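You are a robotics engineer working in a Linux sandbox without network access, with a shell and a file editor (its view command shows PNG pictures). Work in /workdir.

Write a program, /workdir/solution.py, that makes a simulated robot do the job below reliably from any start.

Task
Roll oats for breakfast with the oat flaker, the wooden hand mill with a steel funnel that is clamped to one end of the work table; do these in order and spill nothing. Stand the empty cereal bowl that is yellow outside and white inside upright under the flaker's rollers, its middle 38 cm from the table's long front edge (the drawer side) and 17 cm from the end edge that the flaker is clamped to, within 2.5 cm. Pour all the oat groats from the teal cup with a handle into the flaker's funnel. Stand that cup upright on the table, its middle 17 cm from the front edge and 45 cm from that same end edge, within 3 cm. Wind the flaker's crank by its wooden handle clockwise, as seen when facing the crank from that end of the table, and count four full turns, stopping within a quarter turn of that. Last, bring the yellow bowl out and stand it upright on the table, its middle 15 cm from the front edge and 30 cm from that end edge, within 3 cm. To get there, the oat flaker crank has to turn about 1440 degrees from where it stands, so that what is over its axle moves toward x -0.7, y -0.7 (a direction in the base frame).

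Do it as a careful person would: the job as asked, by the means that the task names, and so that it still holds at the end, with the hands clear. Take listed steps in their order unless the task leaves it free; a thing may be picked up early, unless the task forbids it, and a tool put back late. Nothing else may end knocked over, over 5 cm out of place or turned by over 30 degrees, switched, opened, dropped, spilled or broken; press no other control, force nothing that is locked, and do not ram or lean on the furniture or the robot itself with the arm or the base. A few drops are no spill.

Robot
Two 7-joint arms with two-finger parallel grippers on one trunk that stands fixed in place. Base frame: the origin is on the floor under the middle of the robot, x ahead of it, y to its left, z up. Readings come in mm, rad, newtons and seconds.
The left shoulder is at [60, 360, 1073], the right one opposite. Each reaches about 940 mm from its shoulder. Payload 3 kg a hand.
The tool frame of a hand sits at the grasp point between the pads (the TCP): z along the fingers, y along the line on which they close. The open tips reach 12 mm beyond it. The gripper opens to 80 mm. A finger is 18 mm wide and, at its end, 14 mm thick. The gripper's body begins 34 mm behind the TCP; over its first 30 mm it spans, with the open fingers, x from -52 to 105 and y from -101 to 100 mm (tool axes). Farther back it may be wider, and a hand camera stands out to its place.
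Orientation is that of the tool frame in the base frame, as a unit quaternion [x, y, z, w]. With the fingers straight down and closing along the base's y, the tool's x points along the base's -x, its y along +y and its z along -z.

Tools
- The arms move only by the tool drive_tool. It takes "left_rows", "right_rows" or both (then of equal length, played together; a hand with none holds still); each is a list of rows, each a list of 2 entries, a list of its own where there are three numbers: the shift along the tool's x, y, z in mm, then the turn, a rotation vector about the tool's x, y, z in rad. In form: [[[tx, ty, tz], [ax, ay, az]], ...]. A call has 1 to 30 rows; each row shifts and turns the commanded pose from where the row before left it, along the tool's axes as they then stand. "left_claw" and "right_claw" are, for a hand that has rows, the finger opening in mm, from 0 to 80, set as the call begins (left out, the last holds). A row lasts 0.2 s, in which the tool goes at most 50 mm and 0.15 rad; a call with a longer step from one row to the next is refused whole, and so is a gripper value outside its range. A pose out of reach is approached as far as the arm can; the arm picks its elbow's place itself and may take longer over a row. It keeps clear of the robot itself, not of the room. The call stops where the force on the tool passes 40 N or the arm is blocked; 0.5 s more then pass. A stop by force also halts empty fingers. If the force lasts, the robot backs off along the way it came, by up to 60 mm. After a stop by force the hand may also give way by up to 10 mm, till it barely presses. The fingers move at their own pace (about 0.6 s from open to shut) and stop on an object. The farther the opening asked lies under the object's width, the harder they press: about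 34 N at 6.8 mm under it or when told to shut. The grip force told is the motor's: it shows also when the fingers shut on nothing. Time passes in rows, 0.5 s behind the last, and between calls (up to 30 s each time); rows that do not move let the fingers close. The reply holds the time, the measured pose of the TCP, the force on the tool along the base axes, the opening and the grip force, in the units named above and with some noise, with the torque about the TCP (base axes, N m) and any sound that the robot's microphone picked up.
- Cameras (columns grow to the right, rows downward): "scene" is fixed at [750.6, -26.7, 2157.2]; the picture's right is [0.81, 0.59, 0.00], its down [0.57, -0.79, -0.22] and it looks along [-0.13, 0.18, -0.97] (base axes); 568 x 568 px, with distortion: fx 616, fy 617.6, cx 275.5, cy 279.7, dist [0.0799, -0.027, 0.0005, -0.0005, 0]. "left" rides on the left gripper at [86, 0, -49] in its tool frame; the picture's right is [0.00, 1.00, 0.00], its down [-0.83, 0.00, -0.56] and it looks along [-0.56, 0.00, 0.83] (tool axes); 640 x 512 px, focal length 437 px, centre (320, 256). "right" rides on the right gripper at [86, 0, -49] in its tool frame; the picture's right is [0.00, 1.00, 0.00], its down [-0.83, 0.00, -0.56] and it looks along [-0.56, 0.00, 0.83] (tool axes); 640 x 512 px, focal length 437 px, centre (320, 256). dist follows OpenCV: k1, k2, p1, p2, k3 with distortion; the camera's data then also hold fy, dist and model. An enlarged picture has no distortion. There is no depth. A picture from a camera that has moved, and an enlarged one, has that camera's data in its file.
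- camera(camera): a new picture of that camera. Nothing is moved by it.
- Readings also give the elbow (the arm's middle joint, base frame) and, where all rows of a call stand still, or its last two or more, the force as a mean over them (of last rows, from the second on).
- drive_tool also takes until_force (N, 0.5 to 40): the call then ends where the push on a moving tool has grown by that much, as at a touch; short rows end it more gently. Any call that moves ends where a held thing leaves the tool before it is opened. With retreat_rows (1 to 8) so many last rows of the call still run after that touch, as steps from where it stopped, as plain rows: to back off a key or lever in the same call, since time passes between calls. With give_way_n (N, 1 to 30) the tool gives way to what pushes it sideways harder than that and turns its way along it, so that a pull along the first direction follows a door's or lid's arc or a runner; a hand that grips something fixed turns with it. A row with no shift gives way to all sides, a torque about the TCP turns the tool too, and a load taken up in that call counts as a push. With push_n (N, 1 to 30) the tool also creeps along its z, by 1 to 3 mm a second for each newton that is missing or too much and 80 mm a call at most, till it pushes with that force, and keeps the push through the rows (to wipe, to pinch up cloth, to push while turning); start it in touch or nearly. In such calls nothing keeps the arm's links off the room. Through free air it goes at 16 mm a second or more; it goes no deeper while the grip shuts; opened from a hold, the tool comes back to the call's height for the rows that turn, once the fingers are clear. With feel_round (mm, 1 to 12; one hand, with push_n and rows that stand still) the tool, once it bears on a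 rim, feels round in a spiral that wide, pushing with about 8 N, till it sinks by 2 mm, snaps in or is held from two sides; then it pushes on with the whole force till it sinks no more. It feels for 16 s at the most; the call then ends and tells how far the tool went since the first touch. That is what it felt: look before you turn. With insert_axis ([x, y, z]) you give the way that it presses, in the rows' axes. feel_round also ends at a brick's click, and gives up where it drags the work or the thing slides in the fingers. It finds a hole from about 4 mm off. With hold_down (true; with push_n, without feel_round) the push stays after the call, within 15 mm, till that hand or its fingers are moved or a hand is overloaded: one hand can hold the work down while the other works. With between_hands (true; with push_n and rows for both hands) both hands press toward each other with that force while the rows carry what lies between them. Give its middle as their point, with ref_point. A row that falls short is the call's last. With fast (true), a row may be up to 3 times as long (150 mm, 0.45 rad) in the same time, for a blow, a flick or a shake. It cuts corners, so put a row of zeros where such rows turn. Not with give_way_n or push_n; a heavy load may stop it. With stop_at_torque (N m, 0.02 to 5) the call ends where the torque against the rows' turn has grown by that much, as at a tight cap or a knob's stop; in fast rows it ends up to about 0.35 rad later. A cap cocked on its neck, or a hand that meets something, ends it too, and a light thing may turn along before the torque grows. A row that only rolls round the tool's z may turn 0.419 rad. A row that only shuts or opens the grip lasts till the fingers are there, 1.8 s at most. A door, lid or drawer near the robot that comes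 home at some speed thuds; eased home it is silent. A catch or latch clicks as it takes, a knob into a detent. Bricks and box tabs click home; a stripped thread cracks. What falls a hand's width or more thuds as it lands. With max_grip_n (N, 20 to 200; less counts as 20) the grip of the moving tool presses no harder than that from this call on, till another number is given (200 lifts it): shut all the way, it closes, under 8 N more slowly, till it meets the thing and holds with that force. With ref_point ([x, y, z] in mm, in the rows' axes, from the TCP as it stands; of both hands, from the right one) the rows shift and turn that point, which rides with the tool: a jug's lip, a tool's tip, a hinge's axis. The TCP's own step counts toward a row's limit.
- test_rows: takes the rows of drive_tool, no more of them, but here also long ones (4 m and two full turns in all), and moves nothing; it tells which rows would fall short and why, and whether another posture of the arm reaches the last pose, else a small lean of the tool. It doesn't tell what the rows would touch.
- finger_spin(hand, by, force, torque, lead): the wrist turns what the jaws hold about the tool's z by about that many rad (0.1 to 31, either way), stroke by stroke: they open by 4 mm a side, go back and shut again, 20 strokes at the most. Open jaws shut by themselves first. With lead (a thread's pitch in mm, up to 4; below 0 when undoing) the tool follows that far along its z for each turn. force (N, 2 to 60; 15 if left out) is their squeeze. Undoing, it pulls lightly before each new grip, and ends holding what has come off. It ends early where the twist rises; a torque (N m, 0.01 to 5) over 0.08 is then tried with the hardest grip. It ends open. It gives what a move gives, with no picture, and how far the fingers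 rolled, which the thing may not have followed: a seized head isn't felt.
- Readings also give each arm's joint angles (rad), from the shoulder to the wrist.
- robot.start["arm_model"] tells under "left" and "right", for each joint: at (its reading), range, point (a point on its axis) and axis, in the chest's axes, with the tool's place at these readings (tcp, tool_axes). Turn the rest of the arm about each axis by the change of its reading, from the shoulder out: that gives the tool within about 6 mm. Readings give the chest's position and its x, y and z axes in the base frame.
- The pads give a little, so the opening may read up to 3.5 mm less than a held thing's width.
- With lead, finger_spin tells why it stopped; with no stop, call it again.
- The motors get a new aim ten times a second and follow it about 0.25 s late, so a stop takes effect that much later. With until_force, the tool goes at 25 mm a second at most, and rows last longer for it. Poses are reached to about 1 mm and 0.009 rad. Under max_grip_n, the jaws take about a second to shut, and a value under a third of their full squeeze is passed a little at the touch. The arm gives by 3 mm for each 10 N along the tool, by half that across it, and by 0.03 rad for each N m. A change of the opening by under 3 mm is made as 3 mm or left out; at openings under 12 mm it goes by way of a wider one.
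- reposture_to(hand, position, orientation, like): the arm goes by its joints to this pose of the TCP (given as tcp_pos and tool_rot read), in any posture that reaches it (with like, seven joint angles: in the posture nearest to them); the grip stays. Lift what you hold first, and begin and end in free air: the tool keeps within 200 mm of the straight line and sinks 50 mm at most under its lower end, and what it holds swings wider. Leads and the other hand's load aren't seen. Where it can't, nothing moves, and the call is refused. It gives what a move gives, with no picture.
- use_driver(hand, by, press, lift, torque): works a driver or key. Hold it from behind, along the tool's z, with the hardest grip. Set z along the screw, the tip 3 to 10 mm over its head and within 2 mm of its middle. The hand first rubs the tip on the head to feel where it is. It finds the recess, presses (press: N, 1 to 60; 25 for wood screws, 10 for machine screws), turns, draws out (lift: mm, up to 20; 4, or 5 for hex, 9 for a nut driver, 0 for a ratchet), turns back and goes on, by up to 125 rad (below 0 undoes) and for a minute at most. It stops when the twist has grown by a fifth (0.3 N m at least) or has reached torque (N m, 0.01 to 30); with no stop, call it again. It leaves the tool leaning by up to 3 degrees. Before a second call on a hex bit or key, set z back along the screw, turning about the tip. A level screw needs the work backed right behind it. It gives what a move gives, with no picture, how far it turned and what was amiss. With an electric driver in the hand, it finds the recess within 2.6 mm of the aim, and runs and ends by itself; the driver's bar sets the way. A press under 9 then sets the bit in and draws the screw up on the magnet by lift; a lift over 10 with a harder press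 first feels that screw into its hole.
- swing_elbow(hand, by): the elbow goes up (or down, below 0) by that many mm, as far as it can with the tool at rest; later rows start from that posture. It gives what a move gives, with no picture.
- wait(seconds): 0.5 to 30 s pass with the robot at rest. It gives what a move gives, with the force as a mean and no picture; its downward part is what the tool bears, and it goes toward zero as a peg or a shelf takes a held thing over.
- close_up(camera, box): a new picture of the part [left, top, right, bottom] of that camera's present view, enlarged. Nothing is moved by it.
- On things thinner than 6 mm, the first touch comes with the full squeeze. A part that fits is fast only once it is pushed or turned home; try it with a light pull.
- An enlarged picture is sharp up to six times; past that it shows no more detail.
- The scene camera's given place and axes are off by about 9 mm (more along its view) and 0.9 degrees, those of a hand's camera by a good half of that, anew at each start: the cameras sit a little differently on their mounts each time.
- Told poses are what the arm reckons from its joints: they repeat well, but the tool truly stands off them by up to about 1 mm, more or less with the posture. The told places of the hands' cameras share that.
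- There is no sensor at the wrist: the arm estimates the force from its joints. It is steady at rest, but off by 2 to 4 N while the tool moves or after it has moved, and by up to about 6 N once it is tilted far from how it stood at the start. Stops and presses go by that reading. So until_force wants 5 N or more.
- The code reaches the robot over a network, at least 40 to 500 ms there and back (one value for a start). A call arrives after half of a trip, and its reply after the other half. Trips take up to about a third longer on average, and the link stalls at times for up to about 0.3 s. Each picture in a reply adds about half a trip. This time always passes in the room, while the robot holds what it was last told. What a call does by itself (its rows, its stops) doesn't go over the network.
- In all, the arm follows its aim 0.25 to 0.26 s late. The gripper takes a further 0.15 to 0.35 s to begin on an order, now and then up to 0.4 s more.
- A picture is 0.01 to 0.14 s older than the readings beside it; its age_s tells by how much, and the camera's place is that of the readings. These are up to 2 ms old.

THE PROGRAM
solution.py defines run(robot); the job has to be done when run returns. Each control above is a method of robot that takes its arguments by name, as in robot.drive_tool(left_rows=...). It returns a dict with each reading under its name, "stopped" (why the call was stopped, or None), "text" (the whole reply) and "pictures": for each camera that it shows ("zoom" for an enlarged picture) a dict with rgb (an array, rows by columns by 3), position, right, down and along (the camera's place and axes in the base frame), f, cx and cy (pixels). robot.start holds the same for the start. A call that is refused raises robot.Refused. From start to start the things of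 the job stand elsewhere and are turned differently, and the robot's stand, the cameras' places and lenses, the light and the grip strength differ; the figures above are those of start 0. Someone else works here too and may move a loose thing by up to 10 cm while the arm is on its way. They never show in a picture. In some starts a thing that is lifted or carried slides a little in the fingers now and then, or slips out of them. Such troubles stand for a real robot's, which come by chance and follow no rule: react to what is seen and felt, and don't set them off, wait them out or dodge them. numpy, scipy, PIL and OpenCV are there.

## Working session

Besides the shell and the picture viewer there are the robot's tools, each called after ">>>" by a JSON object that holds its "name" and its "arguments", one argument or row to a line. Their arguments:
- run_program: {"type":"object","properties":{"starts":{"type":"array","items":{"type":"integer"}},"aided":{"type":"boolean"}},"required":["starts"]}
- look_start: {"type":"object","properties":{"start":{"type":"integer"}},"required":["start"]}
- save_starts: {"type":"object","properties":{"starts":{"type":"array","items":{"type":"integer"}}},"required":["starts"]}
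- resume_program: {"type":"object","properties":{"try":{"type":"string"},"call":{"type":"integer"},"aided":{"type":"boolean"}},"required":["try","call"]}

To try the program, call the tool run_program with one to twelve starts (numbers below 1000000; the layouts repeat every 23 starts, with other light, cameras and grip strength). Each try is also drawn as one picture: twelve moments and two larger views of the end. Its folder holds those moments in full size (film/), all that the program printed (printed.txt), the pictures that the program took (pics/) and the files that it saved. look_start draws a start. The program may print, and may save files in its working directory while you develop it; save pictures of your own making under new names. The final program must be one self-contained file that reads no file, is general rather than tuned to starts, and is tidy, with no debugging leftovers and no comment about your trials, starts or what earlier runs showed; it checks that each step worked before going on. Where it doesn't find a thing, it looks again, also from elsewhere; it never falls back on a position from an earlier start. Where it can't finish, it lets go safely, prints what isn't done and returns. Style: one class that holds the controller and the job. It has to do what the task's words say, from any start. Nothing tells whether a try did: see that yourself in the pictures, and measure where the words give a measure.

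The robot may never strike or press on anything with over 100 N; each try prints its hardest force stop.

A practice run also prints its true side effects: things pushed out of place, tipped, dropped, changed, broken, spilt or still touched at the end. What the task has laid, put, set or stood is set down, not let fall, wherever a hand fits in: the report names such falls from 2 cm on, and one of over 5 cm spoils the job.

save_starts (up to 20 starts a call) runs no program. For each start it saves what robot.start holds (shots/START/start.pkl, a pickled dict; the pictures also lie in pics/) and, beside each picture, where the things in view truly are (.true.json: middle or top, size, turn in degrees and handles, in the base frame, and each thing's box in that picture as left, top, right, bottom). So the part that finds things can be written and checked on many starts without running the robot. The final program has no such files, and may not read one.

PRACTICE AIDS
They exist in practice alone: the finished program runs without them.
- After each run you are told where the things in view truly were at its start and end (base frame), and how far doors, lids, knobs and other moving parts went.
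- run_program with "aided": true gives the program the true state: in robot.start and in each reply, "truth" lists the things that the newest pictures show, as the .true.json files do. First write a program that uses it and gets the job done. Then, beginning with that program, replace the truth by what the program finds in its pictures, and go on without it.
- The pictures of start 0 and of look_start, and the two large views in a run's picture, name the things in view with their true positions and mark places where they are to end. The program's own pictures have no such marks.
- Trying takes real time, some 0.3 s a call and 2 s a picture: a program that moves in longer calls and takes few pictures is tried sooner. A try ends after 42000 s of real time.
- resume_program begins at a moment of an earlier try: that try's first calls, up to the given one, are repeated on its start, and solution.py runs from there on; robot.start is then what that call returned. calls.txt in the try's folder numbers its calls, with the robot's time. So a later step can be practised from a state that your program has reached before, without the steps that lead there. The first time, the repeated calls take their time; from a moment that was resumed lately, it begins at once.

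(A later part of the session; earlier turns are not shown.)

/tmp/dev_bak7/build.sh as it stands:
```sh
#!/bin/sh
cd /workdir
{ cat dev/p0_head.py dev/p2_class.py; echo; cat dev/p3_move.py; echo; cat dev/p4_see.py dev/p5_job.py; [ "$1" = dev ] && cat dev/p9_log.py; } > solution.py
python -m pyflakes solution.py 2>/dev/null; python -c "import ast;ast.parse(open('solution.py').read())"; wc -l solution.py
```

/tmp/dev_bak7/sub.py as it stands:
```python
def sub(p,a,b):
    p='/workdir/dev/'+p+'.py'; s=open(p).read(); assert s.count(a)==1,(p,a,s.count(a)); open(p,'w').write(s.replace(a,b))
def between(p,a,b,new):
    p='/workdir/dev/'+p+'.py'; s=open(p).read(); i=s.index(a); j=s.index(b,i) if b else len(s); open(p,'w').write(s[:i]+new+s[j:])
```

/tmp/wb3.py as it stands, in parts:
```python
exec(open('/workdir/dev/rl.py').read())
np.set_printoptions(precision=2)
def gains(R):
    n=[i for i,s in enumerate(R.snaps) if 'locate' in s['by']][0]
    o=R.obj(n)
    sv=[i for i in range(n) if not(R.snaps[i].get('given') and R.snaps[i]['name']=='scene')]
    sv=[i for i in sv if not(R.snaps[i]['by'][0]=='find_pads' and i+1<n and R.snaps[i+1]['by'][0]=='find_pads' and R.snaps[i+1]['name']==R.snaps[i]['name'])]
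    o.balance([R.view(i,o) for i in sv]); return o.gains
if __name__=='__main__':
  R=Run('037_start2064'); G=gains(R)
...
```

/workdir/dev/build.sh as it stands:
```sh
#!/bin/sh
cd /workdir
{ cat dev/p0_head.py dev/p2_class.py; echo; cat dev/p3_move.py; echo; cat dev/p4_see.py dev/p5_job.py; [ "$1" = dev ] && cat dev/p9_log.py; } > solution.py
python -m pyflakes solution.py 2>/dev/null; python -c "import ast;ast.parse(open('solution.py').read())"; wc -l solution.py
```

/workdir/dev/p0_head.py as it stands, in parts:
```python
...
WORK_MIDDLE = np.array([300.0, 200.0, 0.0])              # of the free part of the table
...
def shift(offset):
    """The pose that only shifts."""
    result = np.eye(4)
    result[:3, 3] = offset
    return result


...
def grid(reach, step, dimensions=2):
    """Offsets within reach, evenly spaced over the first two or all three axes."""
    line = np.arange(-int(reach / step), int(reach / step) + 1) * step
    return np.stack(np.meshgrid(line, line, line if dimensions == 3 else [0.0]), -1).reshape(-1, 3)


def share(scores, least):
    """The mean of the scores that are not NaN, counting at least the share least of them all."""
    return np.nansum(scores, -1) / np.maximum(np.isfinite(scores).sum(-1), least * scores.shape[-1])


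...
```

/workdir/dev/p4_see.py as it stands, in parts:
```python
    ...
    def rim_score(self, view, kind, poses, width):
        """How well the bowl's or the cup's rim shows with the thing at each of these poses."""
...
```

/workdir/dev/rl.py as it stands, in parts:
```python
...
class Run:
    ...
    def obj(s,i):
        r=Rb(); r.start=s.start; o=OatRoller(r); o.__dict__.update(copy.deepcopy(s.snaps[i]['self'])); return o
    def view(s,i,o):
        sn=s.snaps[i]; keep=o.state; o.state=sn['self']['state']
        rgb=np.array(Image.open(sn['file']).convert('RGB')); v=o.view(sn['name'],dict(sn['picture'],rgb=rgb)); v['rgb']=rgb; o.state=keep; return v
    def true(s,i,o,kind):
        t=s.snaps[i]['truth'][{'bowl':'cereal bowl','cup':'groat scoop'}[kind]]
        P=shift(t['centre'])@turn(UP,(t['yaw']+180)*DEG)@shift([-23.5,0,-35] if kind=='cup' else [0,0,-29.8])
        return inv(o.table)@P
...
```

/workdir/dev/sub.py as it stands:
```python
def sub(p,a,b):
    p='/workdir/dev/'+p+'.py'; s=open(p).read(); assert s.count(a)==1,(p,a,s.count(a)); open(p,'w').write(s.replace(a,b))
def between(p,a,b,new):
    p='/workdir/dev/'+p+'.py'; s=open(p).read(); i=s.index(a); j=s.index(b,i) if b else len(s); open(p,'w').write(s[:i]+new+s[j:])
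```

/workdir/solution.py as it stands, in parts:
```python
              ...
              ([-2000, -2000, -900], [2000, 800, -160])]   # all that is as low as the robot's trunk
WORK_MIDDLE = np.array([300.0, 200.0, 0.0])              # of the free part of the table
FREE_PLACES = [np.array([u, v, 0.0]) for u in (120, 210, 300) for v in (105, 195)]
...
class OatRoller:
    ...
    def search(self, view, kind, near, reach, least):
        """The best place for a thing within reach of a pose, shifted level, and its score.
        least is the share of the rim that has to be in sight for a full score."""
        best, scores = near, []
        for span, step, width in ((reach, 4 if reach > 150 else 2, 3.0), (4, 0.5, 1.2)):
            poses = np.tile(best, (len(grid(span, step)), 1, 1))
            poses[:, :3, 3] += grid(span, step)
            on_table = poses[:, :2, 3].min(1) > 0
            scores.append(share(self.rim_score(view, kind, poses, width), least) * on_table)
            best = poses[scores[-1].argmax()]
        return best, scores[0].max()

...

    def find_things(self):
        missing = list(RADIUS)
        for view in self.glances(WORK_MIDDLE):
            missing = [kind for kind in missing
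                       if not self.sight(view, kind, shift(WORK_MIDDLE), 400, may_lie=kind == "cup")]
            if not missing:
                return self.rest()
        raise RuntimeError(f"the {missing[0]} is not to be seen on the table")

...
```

>>> {"name": "resume_program", "arguments": {
  "try": "038_start2064",
  "call": 78,
  "aided": true
}}

```text
start 2064: the program ran to its end; ended at 532 s after 192 calls; force stops 0; side effects: none; picture: runs/040_start2064/film.png
truly, at the start (base frame, mm): cereal bowl middle [506.0, -127.0, 930.0], turned 131.0 degrees; work table top [1188.0, -438.0, 900.0], turned -45.0 degrees; groat scoop middle [611.0, -232.0, 935.0], turned -135.0 degrees; oat flaker hopper middle [573.0, 177.0, 1171.0], turned -135.0 degrees; oat flaker crank middle [475.0, 273.0, 1014.0], turned to 0.0 degrees (shut 0.0, open 360.0)
truly, at the end (base frame, mm): cereal bowl middle [614.0, 110.0, 930.0], turned 135.0 degrees; work table top [1188.0, -438.0, 900.0], turned -45.0 degrees; groat scoop middle [602.0, -118.0, 935.0], turned -168.0 degrees; oat flaker hopper middle [573.0, 177.0, 1171.0], turned -135.0 degrees; oat flaker crank middle [475.0, 273.0, 1014.0], turned to 0.0 degrees (shut 0.0, open 360.0)
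truly, parts that move: oat flaker crank turns from 0 (shut) to 360 (open) degrees: 0 at the start, 0 to 0 on the way, 0 at the end; left work table drawer slides from 0 (shut) to 429 (open) mm: 0 at the start, 0 to 0 on the way, 0 at the end
The cup has fallen over, and groats may have been spilt.
The cup has fallen over, and groats may have been spilt.
The cup has fallen over, and groats may have been spilt.
The cup has fallen over, and groats may have been spilt.
The cup has fallen over, and groats may have been spilt.
#15 t188 === LAID (313.5,162.0,30.2 h-82 t85.0) mouth -170
#40 t232 === UP
#52 t259 === LAID (270.0,144.0,30.2 h-99 t85.0) mouth 173
#77 t304 === UP
#98 t346 === LAID (159.9,202.9,30.2 h-82 t85.0) mouth 6
#120 t386 === UP
#132 t412 === LAID (325.5,160.5,30.2 h-48 t85.0) mouth 41
#155 t454 === UP
#168 t487 === LAID (417.6,88.5,30.2 h99 t85.0) mouth 10
#192 t531 === UP
```

```bash
cd /workdir; cat $(ls -d runs/04* | tail -1)/dev.txt | cut -c1-150
```

```text
#1 t155 sight scene cup True 1.00 (454.0,162.0,0.0 h118 t0.0)  TRUE [446.5 182.2  35. ] h118 t0 ERR [-4.2  1.5 -1.3]
#6 t165 sight right cup True 0.99 (455.0,163.5,0.0 h116 t0.0)  TRUE [446.5 182.2  35. ] h118 t0 ERR [-2.4  3.4 -1.3]
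#8 t168 sight right cup True 1.00 (457.0,166.5,0.0 h120 t0.0)  TRUE [446.5 182.2  35. ] h118 t0 ERR [-1.9  5.6 -1.3]
#10 t173 grasp right cup True 70.6 20.6 [1.1, 1.8, -2.7]
#13 t184 release z30.1 SLID
#15 t188 === LAID (313.5,162.0,30.2 h-82 t85.0) mouth -170
#19 t194 sight scene cup True 0.53 (313.5,162.0,30.2 h-82 t85.0)  TRUE [279.7 137.   25. ] h-81 t85 ERR [ 2.2 -2.5 -0.6]
#19 t194 plan transfer ('right', 2.79, '(300.0,195.0,0.0 h-150 t0.0)') 1s
#24 t203 sight right cup True 1.00 (311.5,161.0,30.2 h-82 t85.0)  TRUE [279.7 137.   25. ] h-81 t85 ERR [ 0.2 -3.5 -0.6]
#26 t206 sight right cup True 0.95 (309.5,161.5,30.2 h-82 t85.0)  TRUE [279.7 137.   25. ] h-81 t85 ERR [-1.8 -3.  -0.6]
#28 t210 grasp right cup True 71.0 21.2 [-0.2, -1.4, 0.2]
#30 t212 held cup lifted w71.0 (310.1,162.1,64.9 h-82 t84.9)  TRUE [280.4 137.7  59. ] h-82 t85 ERR [-1.9 -3.1  0.1]
#33 t220 held cup carried w71.0 (300.1,195.3,34.8 h-150 t0.2)  TRUE [281.8 185.7  66. ] h-153 t0 ERR [-2.6 -1.8  2.5]
#34 t224 release z4.0 
#37 t228 sight right cup True 0.98 (295.5,197.3,0.0 h-152 t0.0)  TRUE [281.8 185.7  35. ] h-153 t0 ERR [-7.6  1.  -1.3]
#40 t232 sight scene cup True 1.00 (299.0,194.5,0.0 h-152 t0.0)  TRUE [281.8 185.7  35. ] h-153 t0 ERR [-4.1 -1.8 -1.3]
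#40 t232 === UP
#44 t240 sight right cup True 0.98 (296.0,197.3,0.0 h-152 t0.0)  TRUE [281.8 185.7  35. ] h-153 t0 ERR [-7.1  1.  -1.3]
#46 t242 sight right cup True 0.97 (296.5,196.3,0.0 h-154 t0.0)  TRUE [281.8 185.7  35. ] h-153 t0 ERR [-7.   0.8 -1.3]
#48 t248 grasp right cup True 70.6 20.4 [0.1, -3.4, -1.6]
#50 t255 release z30.2 SLID
#52 t259 === LAID (270.0,144.0,30.2 h-99 t85.0) mouth 173
#56 t265 sight scene cup True 0.56 (270.0,144.0,30.2 h-99 t85.0)  TRUE [229.5 127.8  25. ] h-98 t85 ERR [ 2.1 -1.1 -0.6]
#56 t265 plan transfer ('right', 2.9, '(300.0,195.0,0.0 h-150 t0.0)') 0s
#61 t274 sight right cup True 0.96 (267.5,141.5,30.2 h-99 t85.0)  TRUE [229.5 127.8  25. ] h-98 t85 ERR [-0.4 -3.7 -0.6]
#63 t276 sight right cup True 0.94 (265.5,142.5,30.2 h-99 t85.0)  TRUE [229.5 127.8  25. ] h-98 t85 ERR [-2.4 -2.7 -0.6]
#65 t281 grasp right cup True 70.6 21.0 [-1.6, 1.3, -1.7]
#67 t283 held cup lifted w70.6 (264.8,143.4,64.6 h-99 t84.9)  TRUE [229.5 127.8  59. ] h-98 t85 ERR [-3.  -1.9 -0.1]
#69 t290 held cup carried w70.6 (300.3,195.2,35.3 h-150 t0.0)  TRUE [282.5 185.   66. ] h-154 t1 ERR [-3.2 -1.1  2.9]
#71 t295 release z3.8 
#74 t299 sight right cup True 0.99 (295.4,195.6,0.0 h-154 t0.0)  TRUE [281.8 185.7  35. ] h-154 t0 ERR [-8.1  0.1 -1.3]
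#77 t304 sight scene cup True 1.00 (299.5,193.5,0.0 h-154 t0.0)  TRUE [281.8 185.7  35. ] h-154 t0 ERR [-4.  -2.  -1.3]
#77 t304 === UP
#81 t311 sight right cup True 0.99 (318.9,141.6,0.0 h-148 t0.0)  TRUE [307.9 127.1  35. ] h-147 t0 ERR [-9.4  2.7 -1.3]
#85 t317 sight scene cup True 1.00 (332.0,119.5,0.0 h-146 t0.0)  TRUE [315.7 108.   35. ] h-147 t0 ERR [-3.6 -1.  -1.3]
#89 t326 sight right cup True 0.99 (332.0,114.5,0.0 h-146 t0.0)  TRUE [315.7 108.   35. ] h-147 t0 ERR [-3.6 -6.  -1.3]
#91 t328 sight right cup True 1.00 (330.0,116.5,0.0 h-144 t0.0)  TRUE [315.7 108.   35. ] h-147 t0 ERR [-5.1 -4.7 -1.3]
#93 t333 grasp right cup True 70.6 20.9 [-0.1, -0.3, 1.2]
#96 t343 release z29.3 SLID
#98 t346 === LAID (159.9,202.9,30.2 h-82 t85.0) mouth 6
#101 t350 sight scene cup True 0.58 (159.9,202.9,30.2 h-82 t85.0)  TRUE [199.1 183.6  25. ] h-82 t85 ERR [-2.1  1.  -0.6]
#101 t350 plan transfer ('right', 5.04, '(300.0,195.0,0.0 h-60 t0.0)') 0s
#105 t359 sight right cup True 0.73 (161.4,200.4,30.2 h-82 t85.0)  TRUE [199.1 183.6  25. ] h-82 t85 ERR [-0.6 -1.5 -0.6]
#107 t362 sight right cup True 0.90 (161.4,199.9,30.2 h-82 t85.0)  TRUE [199.1 183.6  25. ] h-82 t85 ERR [-0.6 -2.  -0.6]
#109 t367 grasp right cup True 70.6 21.0 [-2.3, -2.4, 0.7]
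#111 t368 held cup lifted w70.6 (161.1,201.1,65.3 h-83 t85.0)  TRUE [198.3 184.3  60. ] h-82 t85 ERR [-0.2 -1.5 -0.7]
#113 t375 held cup carried w70.6 (300.5,195.8,35.3 h-60 t0.2)  TRUE [310.1 177.3  70. ] h-56 t1 ERR [ 1.7 -1.3 -1.1]
#114 t378 release z1.1 
#117 t382 sight right cup True 0.98 (298.3,196.3,0.0 h-56 t0.0)  TRUE [310.1 177.3  35. ] h-56 t0 ERR [ 0.7  0.1 -1.3]
#120 t386 sight scene cup True 1.00 (296.5,194.0,0.0 h-56 t0.0)  TRUE [310.1 177.3  35. ] h-56 t0 ERR [-1.  -2.2 -1.3]
#120 t386 === UP
#124 t393 sight right cup True 0.96 (300.8,192.3,0.0 h-54 t0.0)  TRUE [310.1 177.3  35. ] h-56 t0 ERR [ 3.9 -3.4 -1.3]
#126 t396 sight right cup True 0.98 (302.3,193.3,0.0 h-54 t0.0)  TRUE [310.1 177.3  35. ] h-56 t0 ERR [ 5.4 -2.4 -1.3]
#128 t401 grasp right cup True 70.2 20.8 [2.1, 3.6, -0.5]
#130 t408 release z30.6 SLID
#132 t412 === LAID (325.5,160.5,30.2 h-48 t85.0) mouth 41
#135 t416 sight scene cup True 0.56 (325.5,160.5,30.2 h-48 t85.0)  TRUE [367.3 169.5  25. ] h-48 t85 ERR [-0.9 -1.9 -0.6]
#135 t416 plan transfer ('right', 4.48, '(300.0,105.0,0.0 h-60 t0.0)') 0s
#139 t425 sight right cup True 0.82 (328.0,160.0,30.2 h-48 t85.0)  TRUE [367.3 169.5  25. ] h-48 t85 ERR [ 1.6 -2.4 -0.6]
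#141 t427 sight right cup True 0.74 (328.5,159.5,30.2 h-48 t85.0)  TRUE [367.3 169.5  25. ] h-48 t85 ERR [ 2.1 -2.9 -0.6]
#143 t432 grasp right cup True 70.2 21.1 [0.3, 0.4, 0.3]
#145 t434 held cup lifted w70.2 (328.4,159.4,64.6 h-48 t84.9)  TRUE [368.1 168.8  59. ] h-49 t85 ERR [ 1.2 -2.3 -0.2]
#147 t441 held cup carried w70.2 (300.6,104.9,35.9 h-60 t0.3)  TRUE [310.8  88.9  70. ] h-56 t1 ERR [ 1.3 -3.5 -0.3]
#148 t444 release z1.1 
#151 t448 sight right cup True 0.96 (302.7,104.8,0.0 h-58 t0.0)  TRUE [310.1  88.2  35. ] h-56 t0 ERR [ 4.8 -2.7 -1.3]
#155 t454 sight scene cup True 1.00 (296.5,105.5,0.0 h-58 t0.0)  TRUE [310.1  88.2  35. ] h-56 t0 ERR [-1.4 -2.  -1.3]
#155 t454 === UP
#159 t463 sight right cup True 0.97 (294.7,101.3,0.0 h-56 t0.0)  TRUE [310.1  88.2  35. ] h-56 t0 ERR [-2.5 -5.7 -1.3]
#161 t465 sight right cup True 1.00 (294.7,101.3,0.0 h-54 t0.0)  TRUE [310.1  88.2  35. ] h-56 t0 ERR [-1.8 -5.3 -1.3]
#163 t471 grasp right cup True 71.0 20.8 [2.1, 0.0, 3.8]
#166 t482 release z30.3 SLID
#168 t487 === LAID (417.6,88.5,30.2 h99 t85.0) mouth 10
#172 t493 sight scene cup True 0.50 (417.6,88.5,30.2 h99 t85.0)  TRUE [450.8 115.7  25. ] h100 t85 ERR [-2.6  2.  -0.6]
#172 t493 plan transfer ('right', 2.9, '(300.0,195.0,0.0 h60 t0.0)') 0s
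#177 t503 sight right cup True 0.75 (418.6,91.0,30.2 h99 t85.0)  TRUE [450.8 115.7  25. ] h100 t85 ERR [-1.6  4.5 -0.6]
#179 t506 sight right cup True 0.83 (418.6,91.0,30.2 h99 t85.0)  TRUE [450.8 115.7  25. ] h100 t85 ERR [-1.6  4.5 -0.6]
#181 t511 grasp right cup True 70.6 21.1 [1.3, 0.0, -1.3]
#183 t512 held cup lifted w70.6 (418.7,90.1,65.4 h99 t85.0)  TRUE [450.1 115.   60. ] h100 t85 ERR [-0.8  4.3 -0.5]
#185 t519 held cup carried w70.6 (300.5,195.2,34.6 h60 t0.2)  TRUE [310.1 212.6  68. ] h57 t2 ERR [1.3 3.6 0.3]
#186 t523 release z2.0 
#189 t527 sight right cup True 1.00 (297.5,196.0,0.0 h50 t0.0)  TRUE [309.4 211.9  35. ] h57 t0 ERR [ 2.5  2.7 -1.3]
#192 t531 sight scene cup True 1.00 (296.5,193.0,0.0 h50 t0.0)  TRUE [309.4 211.9  35. ] h57 t0 ERR [ 1.5 -0.3 -1.3]
#192 t531 === UP
```

```bash
cd /workdir; cat > /tmp/l8.py <<'E'
exec(open('/workdir/dev/rl.py').read())
exec(open('/tmp/wb3.py').read().split("if __name__")[0])
np.set_printoptions(precision=2)
rows=[]
for d in sorted(glob.glob('/workdir/runs/03[78]_*'))+sorted(glob.glob('/workdir/runs/02[12]_*')):
    try: R=Run(d); G=gains(R)
    except Exception as e: print(d,'skip',repr(e)[:60]); continue
    last=None; k=0
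    for i,s in enumerate(R.snaps):
        t=s['truth'].get('cereal bowl')
        if 'locate' not in s['by'] or not t or not s['file']: continue
        key=(s['name'],tuple(t['centre']),tuple(s['truth']['groat scoop']['centre']))
        if key==last: continue
        last=key
        o=R.obj(i); o.gains=G; v=R.view(i,o); T=R.true(i,o,'bowl')
        poses=np.tile(shift(WORK_MIDDLE),(len(grid(400,4)),1,1)); poses[:,:3,3]+=grid(400,4)
        sc=share(o.rim_score(v,'bowl',poses,3.0),.6)*(poses[:,:2,3].min(1)>0)
        near=norm(poses[:,:2,3]-T[:2,3],axis=1)<25
        j=(sc*~near).argmax()
        rows.append((d[14:],s['n'],s['name'],round(float(sc[near].max()),2),round(float(sc[j]),2),poses[j,:2,3].tolist()))
print(len(rows)); print('lowest true'); [print(r) for r in sorted(rows,key=lambda r:r[3])[:8]]; print('highest false'); [print(r) for r in sorted(rows,key=lambda r:-r[4])[:8]]
E
OMP_NUM_THREADS=1 python /tmp/l8.py
```

```text
251
lowest true
('038_start2061', 43, 'scene', 0.58, 0.4, [528.0, 428.0])
('038_start2061', 72, 'scene', 0.59, 0.4, [528.0, 428.0])
('021_start130', 45, 'scene', 0.61, 0.37, [532.0, 432.0])
('037_start2048', 79, 'scene', 0.62, 0.33, [528.0, 228.0])
('021_start130', 66, 'scene', 0.62, 0.39, [532.0, 432.0])
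('021_start160', 38, 'scene', 0.62, 0.34, [636.0, 564.0])
('021_start160', 60, 'scene', 0.62, 0.34, [636.0, 564.0])
('037_start2048', 43, 'scene', 0.63, 0.31, [128.0, 568.0])
highest false
('038_start2021', 72, 'right', 0.76, 0.53, [176.0, 576.0])
('037_start2111', 24, 'scene', 0.91, 0.52, [84.0, 568.0])
('037_start2111', 49, 'scene', 0.83, 0.52, [84.0, 568.0])
('037_start2111', 30, 'scene', 0.88, 0.51, [84.0, 568.0])
('037_start2111', 70, 'scene', 0.83, 0.51, [84.0, 568.0])
('037_start2111', 107, 'scene', 0.84, 0.51, [88.0, 564.0])
('037_start2111', 264, 'scene', 0.83, 0.5, [84.0, 568.0])
('037_start2128', 85, 'scene', 0.77, 0.5, [168.0, 568.0])
```

```bash
cd /workdir; python - <<'E'
exec(open('dev/sub.py').read())
sub('p4_see','''            on_table = poses[:, :2, 3].min(1) > 0
            scores.append(share(self.rim_score(view, kind, poses, width), least) * on_table)
''','''            possible = (poses[:, :2, 3].min(1) > 0) & (poses[:, 1, 3] < BACK_ROW)
            scores.append(share(self.rim_score(view, kind, poses, width), least) * possible)
''')
sub('p0_head','''WORK_MIDDLE = np''','''BACK_ROW = 520.0                                         # behind this stand other things, also other bowls
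WORK_MIDDLE = np''')
sub('p5_job','''    def find_things(self):
''','''    def find_things(self):
        """Look about till both the bowl and the cup have been seen."""
''')
E
sh dev/build.sh; awk 'length>115{print FILENAME": "FNR": "length}' solution.py; export OMP_NUM_THREADS=1; python dev/fake.py 0 5 11 20 > /tmp/o1.txt & python dev/fake.py 30 41 52 1003 > /tmp/o2.txt; wait; cat /tmp/o1.txt /tmp/o2.txt | cut -c1-220; grep -n -i "debug\|start[0-9]\|trial\|TODO\|pickle\|open(" solution.py; ls runs | sed 's/.*start//' | sort -n | uniq | tr '\n' ' '
```

```text
1472 solution.py
0 stand [750. 283.] bowl [147. 116.] cup [380.  27.] 44s Done | tran r1.5, pour l13.4, tran r2.6, pour l3.9, off 25, wind l2.6, tran r2.1
5 stand [573. 106.] bowl [203. 195.] cup [462. 153.] 39s Done | tran r0.7, pour r4.2, off 25, wind l4.7, tran r1.0
11 stand [644. 106.] bowl [117. 167.] cup [345. 263.] 57s Done | tran r0.9, pour r5.5, tran r3.1, pour r3.0, off -25, wind l2.9, tran r0.8
20 stand [714. 247.] bowl [223. 112.] cup [535.  93.] 51s Done | tran r0.7, pour r11.5, tran r8.0, pour l5.3, off 45, wind l2.5, tran r1.2
30 stand [573. 177.] bowl [258. 224.] cup [635. 202.] 36s Done | tran r0.7, pour r4.0, off 25, wind l4.2, tran r0.9
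41 stand [714. 247.] bowl [220. 135.] cup [496.  87.] 51s Done | tran r0.7, pour r11.2, tran r8.0, pour l5.3, off 45, wind l2.5, tran r1.4
52 stand [714. 106.] bowl [172.  99.] cup [380. 105.] 36s Done | tran r0.6, pour r3.3, off 45, wind l2.6, tran r0.8
1003 stand [714. 106.] bowl [172. 273.] cup [342. 138.] 35s Done | tran r0.7, pour r3.3, off 45, wind l2.6, tran r0.6
0 1 2 3 4 5 6 7 8 9 10 11 12 13 14 15 16 17 18 19 20 21 22 23 24 25 26 27 28 29 30 31 32 33 34 35 38 46 47 48 49 50 55 57 60 64 68 69 72 100 101 102 103 104 105 106 107 108 109 110 111 115 116 118 119 120 129 130 133 135 136 153 154 156 157 158 160 161 164 165 166 167 168 170 171 173 174 175 176 199 207 208 209 210 211 212 213 214 215 216 217 218 1001 1002 1003 1004 1005 1006 1007 1008 1009 1010 1011 2005 2008 2012 2021 2048 2049 2061 2064 2083 2102 2111 2113 2128 2131 2140 2144 2149 2153 
```

```bash
cd /workdir; cp solution.py /tmp/solution_v24.py
```

```text
(no output)
```

>>> {"name": "run_program", "arguments": {
  "starts": [3000,3001,3002,3003,3004,3005,3006,3007,3008,3009,3010,3011]
}}

```text
start 3000: the program ran to its end; ended at 656 s after 300 calls; force stops 0; side effects: none; picture: runs/041_start3000/film.png
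truly, at the start (base frame, mm): cereal bowl middle [610.0, -144.0, 930.0], turned -58.0 degrees; work table top [1400.0, -509.0, 900.0], turned -45.0 degrees; groat scoop middle [956.0, -377.0, 935.0], turned -135.0 degrees; oat flaker hopper middle [785.0, 106.0, 1171.0], turned -135.0 degrees; oat flaker crank middle [687.0, 202.0, 1014.0], turned to 0.0 degrees (shut 0.0, open 360.0)
truly, at the end (base frame, mm): cereal bowl middle [765.0, -226.0, 930.0], turned -90.0 degrees; groat scoop middle [897.0, -318.0, 935.0], turned 174.0 degrees; oat flaker hopper middle [785.0, 106.0, 1171.0], turned -135.0 degrees; oat flaker crank middle [686.0, 202.0, 1014.0], turned to 1439.2 degrees (shut 0.0, open 360.0)
truly, parts that move: oat flaker crank turns from 0 (shut) to 360 (open) degrees: 0 at the start, 0 to 1439.2 on the way, 1439.2 at the end; left work table drawer slides from 0 (shut) to 429 (open) mm: 0 at the start, 0 to 0 on the way, 0 at the end
Done: the oats are rolled, and the cup and the bowl stand at their places.

start 3001: the program ran to its end; ended at 535 s after 249 calls; force stops 0; side effects: none; picture: runs/041_start3001/film.png
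truly, at the start (base frame, mm): cereal bowl middle [505.0, -85.0, 930.0], turned 26.0 degrees; groat scoop middle [751.0, -162.0, 935.0], turned -135.0 degrees; oat flaker hopper middle [643.0, 106.0, 1171.0], turned -135.0 degrees; oat flaker crank middle [546.0, 202.0, 1014.0], turned to 0.0 degrees (shut 0.0, open 360.0)
truly, at the end (base frame, mm): cereal bowl middle [623.0, -223.0, 930.0], turned -8.0 degrees; work table top [1259.0, -509.0, 900.0], turned -45.0 degrees; groat scoop middle [754.0, -311.0, 935.0], turned 176.0 degrees; oat flaker hopper middle [643.0, 106.0, 1171.0], turned -135.0 degrees; oat flaker crank middle [546.0, 203.0, 1014.0], turned to 1440.9 degrees (shut 0.0, open 360.0)
truly, parts that move: oat flaker crank turns from 0 (shut) to 360 (open) degrees: 0 at the start, 0 to 1440.9 on the way, 1440.9 at the end; left work table drawer slides from 0 (shut) to 429 (open) mm: 0 at the start, 0 to 0 on the way, 0 at the end; door lever turns from 0 (shut) to 40 (open) degrees: -0 at the start, -0 to -0 on the way, -0 at the end
Done: the oats are rolled, and the cup and the bowl stand at their places.

start 3002: the program ran to its end; ended at 508 s after 249 calls; force stops 0; side effects: none; picture: runs/041_start3002/film.png
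truly, at the start (base frame, mm): cereal bowl middle [562.0, -78.0, 930.0], turned 46.0 degrees; work table top [1329.0, -438.0, 900.0], turned -45.0 degrees; groat scoop middle [672.0, -280.0, 935.0], turned -135.0 degrees; oat flaker hopper middle [714.0, 177.0, 1171.0], turned -135.0 degrees; oat flaker crank middle [616.0, 273.0, 1014.0], turned to 0.0 degrees (shut 0.0, open 360.0)
truly, at the end (base frame, mm): cereal bowl middle [695.0, -156.0, 930.0], turned 60.0 degrees; groat scoop middle [827.0, -238.0, 935.0], turned -147.0 degrees; oat flaker hopper middle [714.0, 177.0, 1171.0], turned -135.0 degrees; oat flaker crank middle [617.0, 273.0, 1014.0], turned to 1440.5 degrees (shut 0.0, open 360.0)
truly, parts that move: oat flaker crank turns from 0 (shut) to 360 (open) degrees: 0 at the start, 0 to 1440.5 on the way, 1440.5 at the end; left work table drawer slides from 0 (shut) to 429 (open) mm: 0 at the start, 0 to 0 on the way, 0 at the end
Done: the oats are rolled, and the cup and the bowl stand at their places.

start 3003: the program ran to its end; ended at 477 s after 233 calls; force stops 0; side effects: none; picture: runs/041_start3003/film.png
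truly, at the start (base frame, mm): cereal bowl middle [502.0, -99.0, 930.0], turned 144.0 degrees; work table top [1188.0, -438.0, 900.0], turned -45.0 degrees; groat scoop middle [703.0, -408.0, 935.0], turned -135.0 degrees; oat flaker hopper middle [573.0, 177.0, 1171.0], turned -135.0 degrees; oat flaker crank middle [475.0, 273.0, 1014.0], turned to 0.0 degrees (shut 0.0, open 360.0)
truly, at the end (base frame, mm): cereal bowl middle [556.0, -152.0, 930.0], turned 109.0 degrees; work table top [1188.0, -438.0, 900.0], turned -45.0 degrees; groat scoop middle [679.0, -235.0, 935.0], turned -105.0 degrees; oat flaker hopper middle [573.0, 177.0, 1171.0], turned -135.0 degrees; oat flaker crank middle [477.0, 275.0, 1014.0], turned to 1442.7 degrees (shut 0.0, open 360.0)
truly, parts that move: oat flaker crank turns from 0 (shut) to 360 (open) degrees: 0 at the start, 0 to 1442.7 on the way, 1442.7 at the end; left work table drawer slides from 0 (shut) to 429 (open) mm: 0 at the start, 0 to 0 on the way, 0 at the end
Done: the oats are rolled, and the cup and the bowl stand at their places.

start 3004: the program ran to its end; ended at 592 s after 262 calls; force stops 0; side effects: none; picture: runs/041_start3004/film.png
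truly, at the start (base frame, mm): cereal bowl middle [655.0, 109.0, 930.0], turned 153.0 degrees; work table top [1329.0, -297.0, 900.0], turned -45.0 degrees; groat scoop middle [794.0, 17.0, 935.0], turned -135.0 degrees; oat flaker hopper middle [714.0, 318.0, 1171.0], turned -135.0 degrees; oat flaker crank middle [616.0, 414.0, 1014.0], turned to 0.0 degrees (shut 0.0, open 360.0)
truly, at the end (base frame, mm): cereal bowl middle [693.0, -13.0, 930.0], turned 152.0 degrees; groat scoop middle [814.0, -106.0, 935.0], turned 154.0 degrees; oat flaker hopper middle [714.0, 318.0, 1171.0], turned -135.0 degrees; oat flaker crank middle [618.0, 416.0, 1014.0], turned to 1442.0 degrees (shut 0.0, open 360.0)
truly, parts that move: oat flaker crank turns from 0 (shut) to 360 (open) degrees: 0 at the start, 0 to 1442 on the way, 1442 at the end; left work table drawer slides from 0 (shut) to 429 (open) mm: 0 at the start, 0 to 0 on the way, 0 at the end
Done: the oats are rolled, and the cup and the bowl stand at their places.

start 3005: the program ran to its end; ended at 579 s after 255 calls; force stops 0; side effects: none; picture: runs/041_start3005/film.png
truly, at the start (base frame, mm): cereal bowl middle [337.0, -57.0, 930.0], turned 31.0 degrees; work table top [1117.0, -509.0, 900.0], turned -45.0 degrees; groat scoop middle [589.0, -128.0, 935.0], turned -135.0 degrees; oat flaker hopper middle [502.0, 106.0, 1171.0], turned -135.0 degrees; oat flaker crank middle [404.0, 202.0, 1014.0], turned to 0.0 degrees (shut 0.0, open 360.0)
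truly, at the end (base frame, mm): cereal bowl middle [476.0, -225.0, 930.0], turned -17.0 degrees; work table top [1117.0, -509.0, 900.0], turned -45.0 degrees; groat scoop middle [609.0, -326.0, 935.0], turned 131.0 degrees; oat flaker hopper middle [502.0, 106.0, 1171.0], turned -135.0 degrees; oat flaker crank middle [405.0, 203.0, 1014.0], turned to 1440.5 degrees (shut 0.0, open 360.0)
truly, parts that move: oat flaker crank turns from 0 (shut) to 360 (open) degrees: 0 at the start, 0 to 1440.5 on the way, 1440.5 at the end; left work table drawer slides from 0 (shut) to 429 (open) mm: 0 at the start, 0 to 0 on the way, 0 at the end
Done: the oats are rolled, and the cup and the bowl stand at their places.

start 3006: the program ran to its end; ended at 537 s after 268 calls; force stops 0; side effects: none; picture: runs/041_start3006/film.png
truly, at the start (base frame, mm): cereal bowl middle [578.0, 23.0, 930.0], turned 150.0 degrees; work table top [1259.0, -368.0, 900.0], turned -45.0 degrees; groat scoop middle [735.0, -245.0, 935.0], turned -135.0 degrees; oat flaker hopper middle [643.0, 247.0, 1171.0], turned -135.0 degrees; oat flaker crank middle [546.0, 344.0, 1014.0], turned to 0.0 degrees (shut 0.0, open 360.0)
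truly, at the end (base frame, mm): cereal bowl middle [618.0, -81.0, 930.0], turned 134.0 degrees; groat scoop middle [751.0, -167.0, 935.0], turned -125.0 degrees; oat flaker hopper middle [643.0, 247.0, 1171.0], turned -135.0 degrees; oat flaker crank middle [547.0, 345.0, 1014.0], turned to 1441.5 degrees (shut 0.0, open 360.0)
truly, parts that move: oat flaker crank turns from 0 (shut) to 360 (open) degrees: 0 at the start, 0 to 1441.5 on the way, 1441.5 at the end; left work table drawer slides from 0 (shut) to 429 (open) mm: 0 at the start, 0 to 0 on the way, 0 at the end
Done: the oats are rolled, and the cup and the bowl stand at their places.

start 3007: the program ran to its end; ended at 495 s after 232 calls; force stops 0; side effects: none; picture: runs/041_start3007/film.png
truly, at the start (base frame, mm): cereal bowl middle [506.0, -126.0, 930.0], turned 131.0 degrees; work table top [1188.0, -438.0, 900.0], turned -45.0 degrees; groat scoop middle [611.0, -232.0, 935.0], turned -135.0 degrees; oat flaker hopper middle [573.0, 177.0, 1171.0], turned -135.0 degrees; oat flaker crank middle [475.0, 273.0, 1014.0], turned to 0.0 degrees (shut 0.0, open 360.0)
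truly, at the end (base frame, mm): cereal bowl middle [552.0, -157.0, 930.0], turned 135.0 degrees; groat scoop middle [679.0, -237.0, 935.0], turned -107.0 degrees; oat flaker hopper middle [573.0, 177.0, 1171.0], turned -135.0 degrees; oat flaker crank middle [474.0, 272.0, 1014.0], turned to 1438.7 degrees (shut 0.0, open 360.0)
truly, parts that move: oat flaker crank turns from 0 (shut) to 360 (open) degrees: 0 at the start, 0 to 1438.7 on the way, 1438.7 at the end; left work table drawer slides from 0 (shut) to 429 (open) mm: 0 at the start, 0 to 0 on the way, 0 at the end
Done: the oats are rolled, and the cup and the bowl stand at their places.

start 3008: the program ran to its end; ended at 561 s after 250 calls; force stops 0; side effects: none; picture: runs/041_start3008/film.png
truly, at the start (base frame, mm): cereal bowl middle [548.0, -8.0, 930.0], turned -59.0 degrees; work table top [1329.0, -368.0, 900.0], turned -45.0 degrees; groat scoop middle [716.0, -260.0, 935.0], turned -135.0 degrees; oat flaker hopper middle [714.0, 247.0, 1171.0], turned -135.0 degrees; oat flaker crank middle [616.0, 344.0, 1014.0], turned to 0.0 degrees (shut 0.0, open 360.0)
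truly, at the end (base frame, mm): cereal bowl middle [694.0, -85.0, 930.0], turned -91.0 degrees; groat scoop middle [820.0, -182.0, 935.0], turned 153.0 degrees; oat flaker hopper middle [714.0, 247.0, 1171.0], turned -135.0 degrees; oat flaker crank middle [616.0, 343.0, 1014.0], turned to 1439.3 degrees (shut 0.0, open 360.0)
truly, parts that move: oat flaker crank turns from 0 (shut) to 360 (open) degrees: 0 at the start, 0 to 1439.3 on the way, 1439.3 at the end; left work table drawer slides from 0 (shut) to 429 (open) mm: 0 at the start, 0 to 0 on the way, 0 at the end
Done: the oats are rolled, and the cup and the bowl stand at their places.

start 3009: the program ran to its end; ended at 512 s after 231 calls; force stops 0; side effects: none; picture: runs/041_start3009/film.png
truly, at the start (base frame, mm): cereal bowl middle [588.0, -81.0, 930.0], turned -127.0 degrees; work table top [1329.0, -438.0, 900.0], turned -45.0 degrees; groat scoop middle [856.0, -302.0, 935.0], turned -135.0 degrees; oat flaker hopper middle [714.0, 177.0, 1171.0], turned -135.0 degrees; oat flaker crank middle [616.0, 273.0, 1014.0], turned to 0.0 degrees (shut 0.0, open 360.0)
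truly, at the end (base frame, mm): cereal bowl middle [695.0, -158.0, 930.0], turned -119.0 degrees; groat scoop middle [826.0, -237.0, 935.0], turned -147.0 degrees; oat flaker hopper middle [714.0, 177.0, 1171.0], turned -135.0 degrees; oat flaker crank middle [615.0, 272.0, 1014.0], turned to 1438.9 degrees (shut 0.0, open 360.0)
truly, parts that move: oat flaker crank turns from 0 (shut) to 360 (open) degrees: 0 at the start, 0 to 1438.9 on the way, 1438.9 at the end; left work table drawer slides from 0 (shut) to 429 (open) mm: 0 at the start, 0 to 0 on the way, 0 at the end
Done: the oats are rolled, and the cup and the bowl stand at their places.

start 3010: the program ran to its end; ended at 549 s after 254 calls; force stops 0; side effects: none; picture: runs/041_start3010/film.png
truly, at the start (base frame, mm): cereal bowl middle [611.0, -58.0, 930.0], turned 139.0 degrees; work table top [1329.0, -368.0, 900.0], turned -45.0 degrees; groat scoop middle [835.0, -275.0, 935.0], turned -135.0 degrees; oat flaker hopper middle [714.0, 247.0, 1171.0], turned -135.0 degrees; oat flaker crank middle [616.0, 344.0, 1014.0], turned to 0.0 degrees (shut 0.0, open 360.0)
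truly, at the end (base frame, mm): cereal bowl middle [693.0, -84.0, 930.0], turned 115.0 degrees; groat scoop middle [825.0, -178.0, 935.0], turned 153.0 degrees; oat flaker hopper middle [714.0, 247.0, 1171.0], turned -135.0 degrees; oat flaker crank middle [616.0, 344.0, 1014.0], turned to 1440.1 degrees (shut 0.0, open 360.0)
truly, parts that move: oat flaker crank turns from 0 (shut) to 360 (open) degrees: 0 at the start, 0 to 1440.1 on the way, 1440.1 at the end; left work table drawer slides from 0 (shut) to 429 (open) mm: 0 at the start, 0 to 0 on the way, 0 at the end
Done: the oats are rolled, and the cup and the bowl stand at their places.

start 3011: the program ran to its end; ended at 476 s after 231 calls; force stops 0; side effects: none; picture: runs/041_start3011/film.png
truly, at the start (base frame, mm): cereal bowl middle [532.0, -44.0, 930.0], turned 128.0 degrees; work table top [1259.0, -438.0, 900.0], turned -45.0 degrees; groat scoop middle [811.0, -285.0, 935.0], turned -135.0 degrees; oat flaker hopper middle [643.0, 177.0, 1171.0], turned -135.0 degrees; oat flaker crank middle [546.0, 273.0, 1014.0], turned to 0.0 degrees (shut 0.0, open 360.0)
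truly, at the end (base frame, mm): cereal bowl middle [624.0, -155.0, 930.0], turned 99.0 degrees; groat scoop middle [750.0, -238.0, 935.0], turned -127.0 degrees; oat flaker hopper middle [643.0, 177.0, 1171.0], turned -135.0 degrees; oat flaker crank middle [546.0, 274.0, 1014.0], turned to 1441.0 degrees (shut 0.0, open 360.0)
truly, parts that move: oat flaker crank turns from 0 (shut) to 360 (open) degrees: 0 at the start, 0 to 1441 on the way, 1441 at the end; left work table drawer slides from 0 (shut) to 429 (open) mm: 0 at the start, 0 to 0 on the way, 0 at the end
Done: the oats are rolled, and the cup and the bowl stand at their places.
```

```bash
cd /workdir; cmp solution.py /tmp/solution_v24.py && echo same; ls runs/041_start3000 runs/041_start3000/film; cat > /tmp/meas.py <<'E'
import numpy as np,sys
u=np.array([1,-1])/2**.5; v=np.array([1,1])/2**.5
for line in sys.stdin:
    s,hx,hy,bx,by,cx,cy,yaw=map(float,line.split())
    O=np.array([hx,hy])-80*u-400*v; f=lambda p:np.array([(p-O)@u,(p-O)@v])
    b=f(np.array([bx,by])); c=f(np.array([cx,cy])); a=np.radians(yaw+225); ax=c-23.5*np.array([np.cos(a),np.sin(a)])
    print(int(s),'bowl off %.0f'%np.hypot(*(b-[300,150])),'cup outline-middle off %.0f'%np.hypot(*(c-[450,170])),'cup axis off %.0f'%np.hypot(*(ax-[450,170])))
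E
python /tmp/meas.py <<'E'
3000 785 106 765 -226 897 -318 174
3001 643 106 623 -223 754 -311 176
3002 714 177 695 -156 827 -238 -147
3003 573 177 556 -152 679 -235 -105
3004 714 318 693 -13 814 -106 154
3005 502 106 476 -225 609 -326 131
3006 643 247 618 -81 751 -167 -125
3007 573 177 552 -157 679 -237 -107
3008 714 247 694 -85 820 -182 153
3009 714 177 695 -158 826 -237 -147
3010 714 247 693 -84 825 -178 153
3011 643 177 624 -155 750 -238 -127
E
cat > /tmp/ends.py <<'E'
import glob,sys,json,numpy as np,cv2
from PIL import Image
ims=[]
for d in sorted(glob.glob(f'/workdir/runs/{sys.argv[1]}_*')):
    f=sorted(glob.glob(d+'/pics/*_scene.png'))[-1]; im=np.array(Image.open(f).convert('RGB'))
    im=cv2.resize(im[60:420,20:420],(480,432),interpolation=cv2.INTER_CUBIC); cv2.putText(im,d[-4:],(5,22),0,.8,(255,0,0),2); ims.append(im)
while len(ims)%4: ims.append(ims[0]*0)
Image.fromarray(np.vstack([np.hstack(ims[i:i+4]) for i in range(0,len(ims),4)])).save('/tmp/m.png')
E
python /tmp/ends.py 041
```

```text
same
runs/041_start3000:
calls.txt
film
film.png
pics
printed.txt
solution.py

runs/041_start3000/film:
00_0s.png
01_41s.png
02_84s.png
03_164s.png
04_261s.png
05_355s.png
06_428s.png
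07_473s.png
08_517s.png
09_581s.png
10_650s.png
11_656s.png
3000 bowl off 1 cup outline-middle off 13 cup axis off 11
3001 bowl off 4 cup outline-middle off 14 cup axis off 14
3002 bowl off 2 cup outline-middle off 17 cup axis off 7
3003 bowl off 5 cup outline-middle off 14 cup axis off 10
3004 bowl off 1 cup outline-middle off 1 cup axis off 23
3005 bowl off 5 cup outline-middle off 11 cup axis off 12
3006 bowl off 6 cup outline-middle off 14 cup axis off 10
3007 bowl off 2 cup outline-middle off 12 cup axis off 12
3008 bowl off 1 cup outline-middle off 8 cup axis off 15
3009 bowl off 3 cup outline-middle off 17 cup axis off 7
3010 bowl off 1 cup outline-middle off 12 cup axis off 13
3011 bowl off 2 cup outline-middle off 12 cup axis off 11
```

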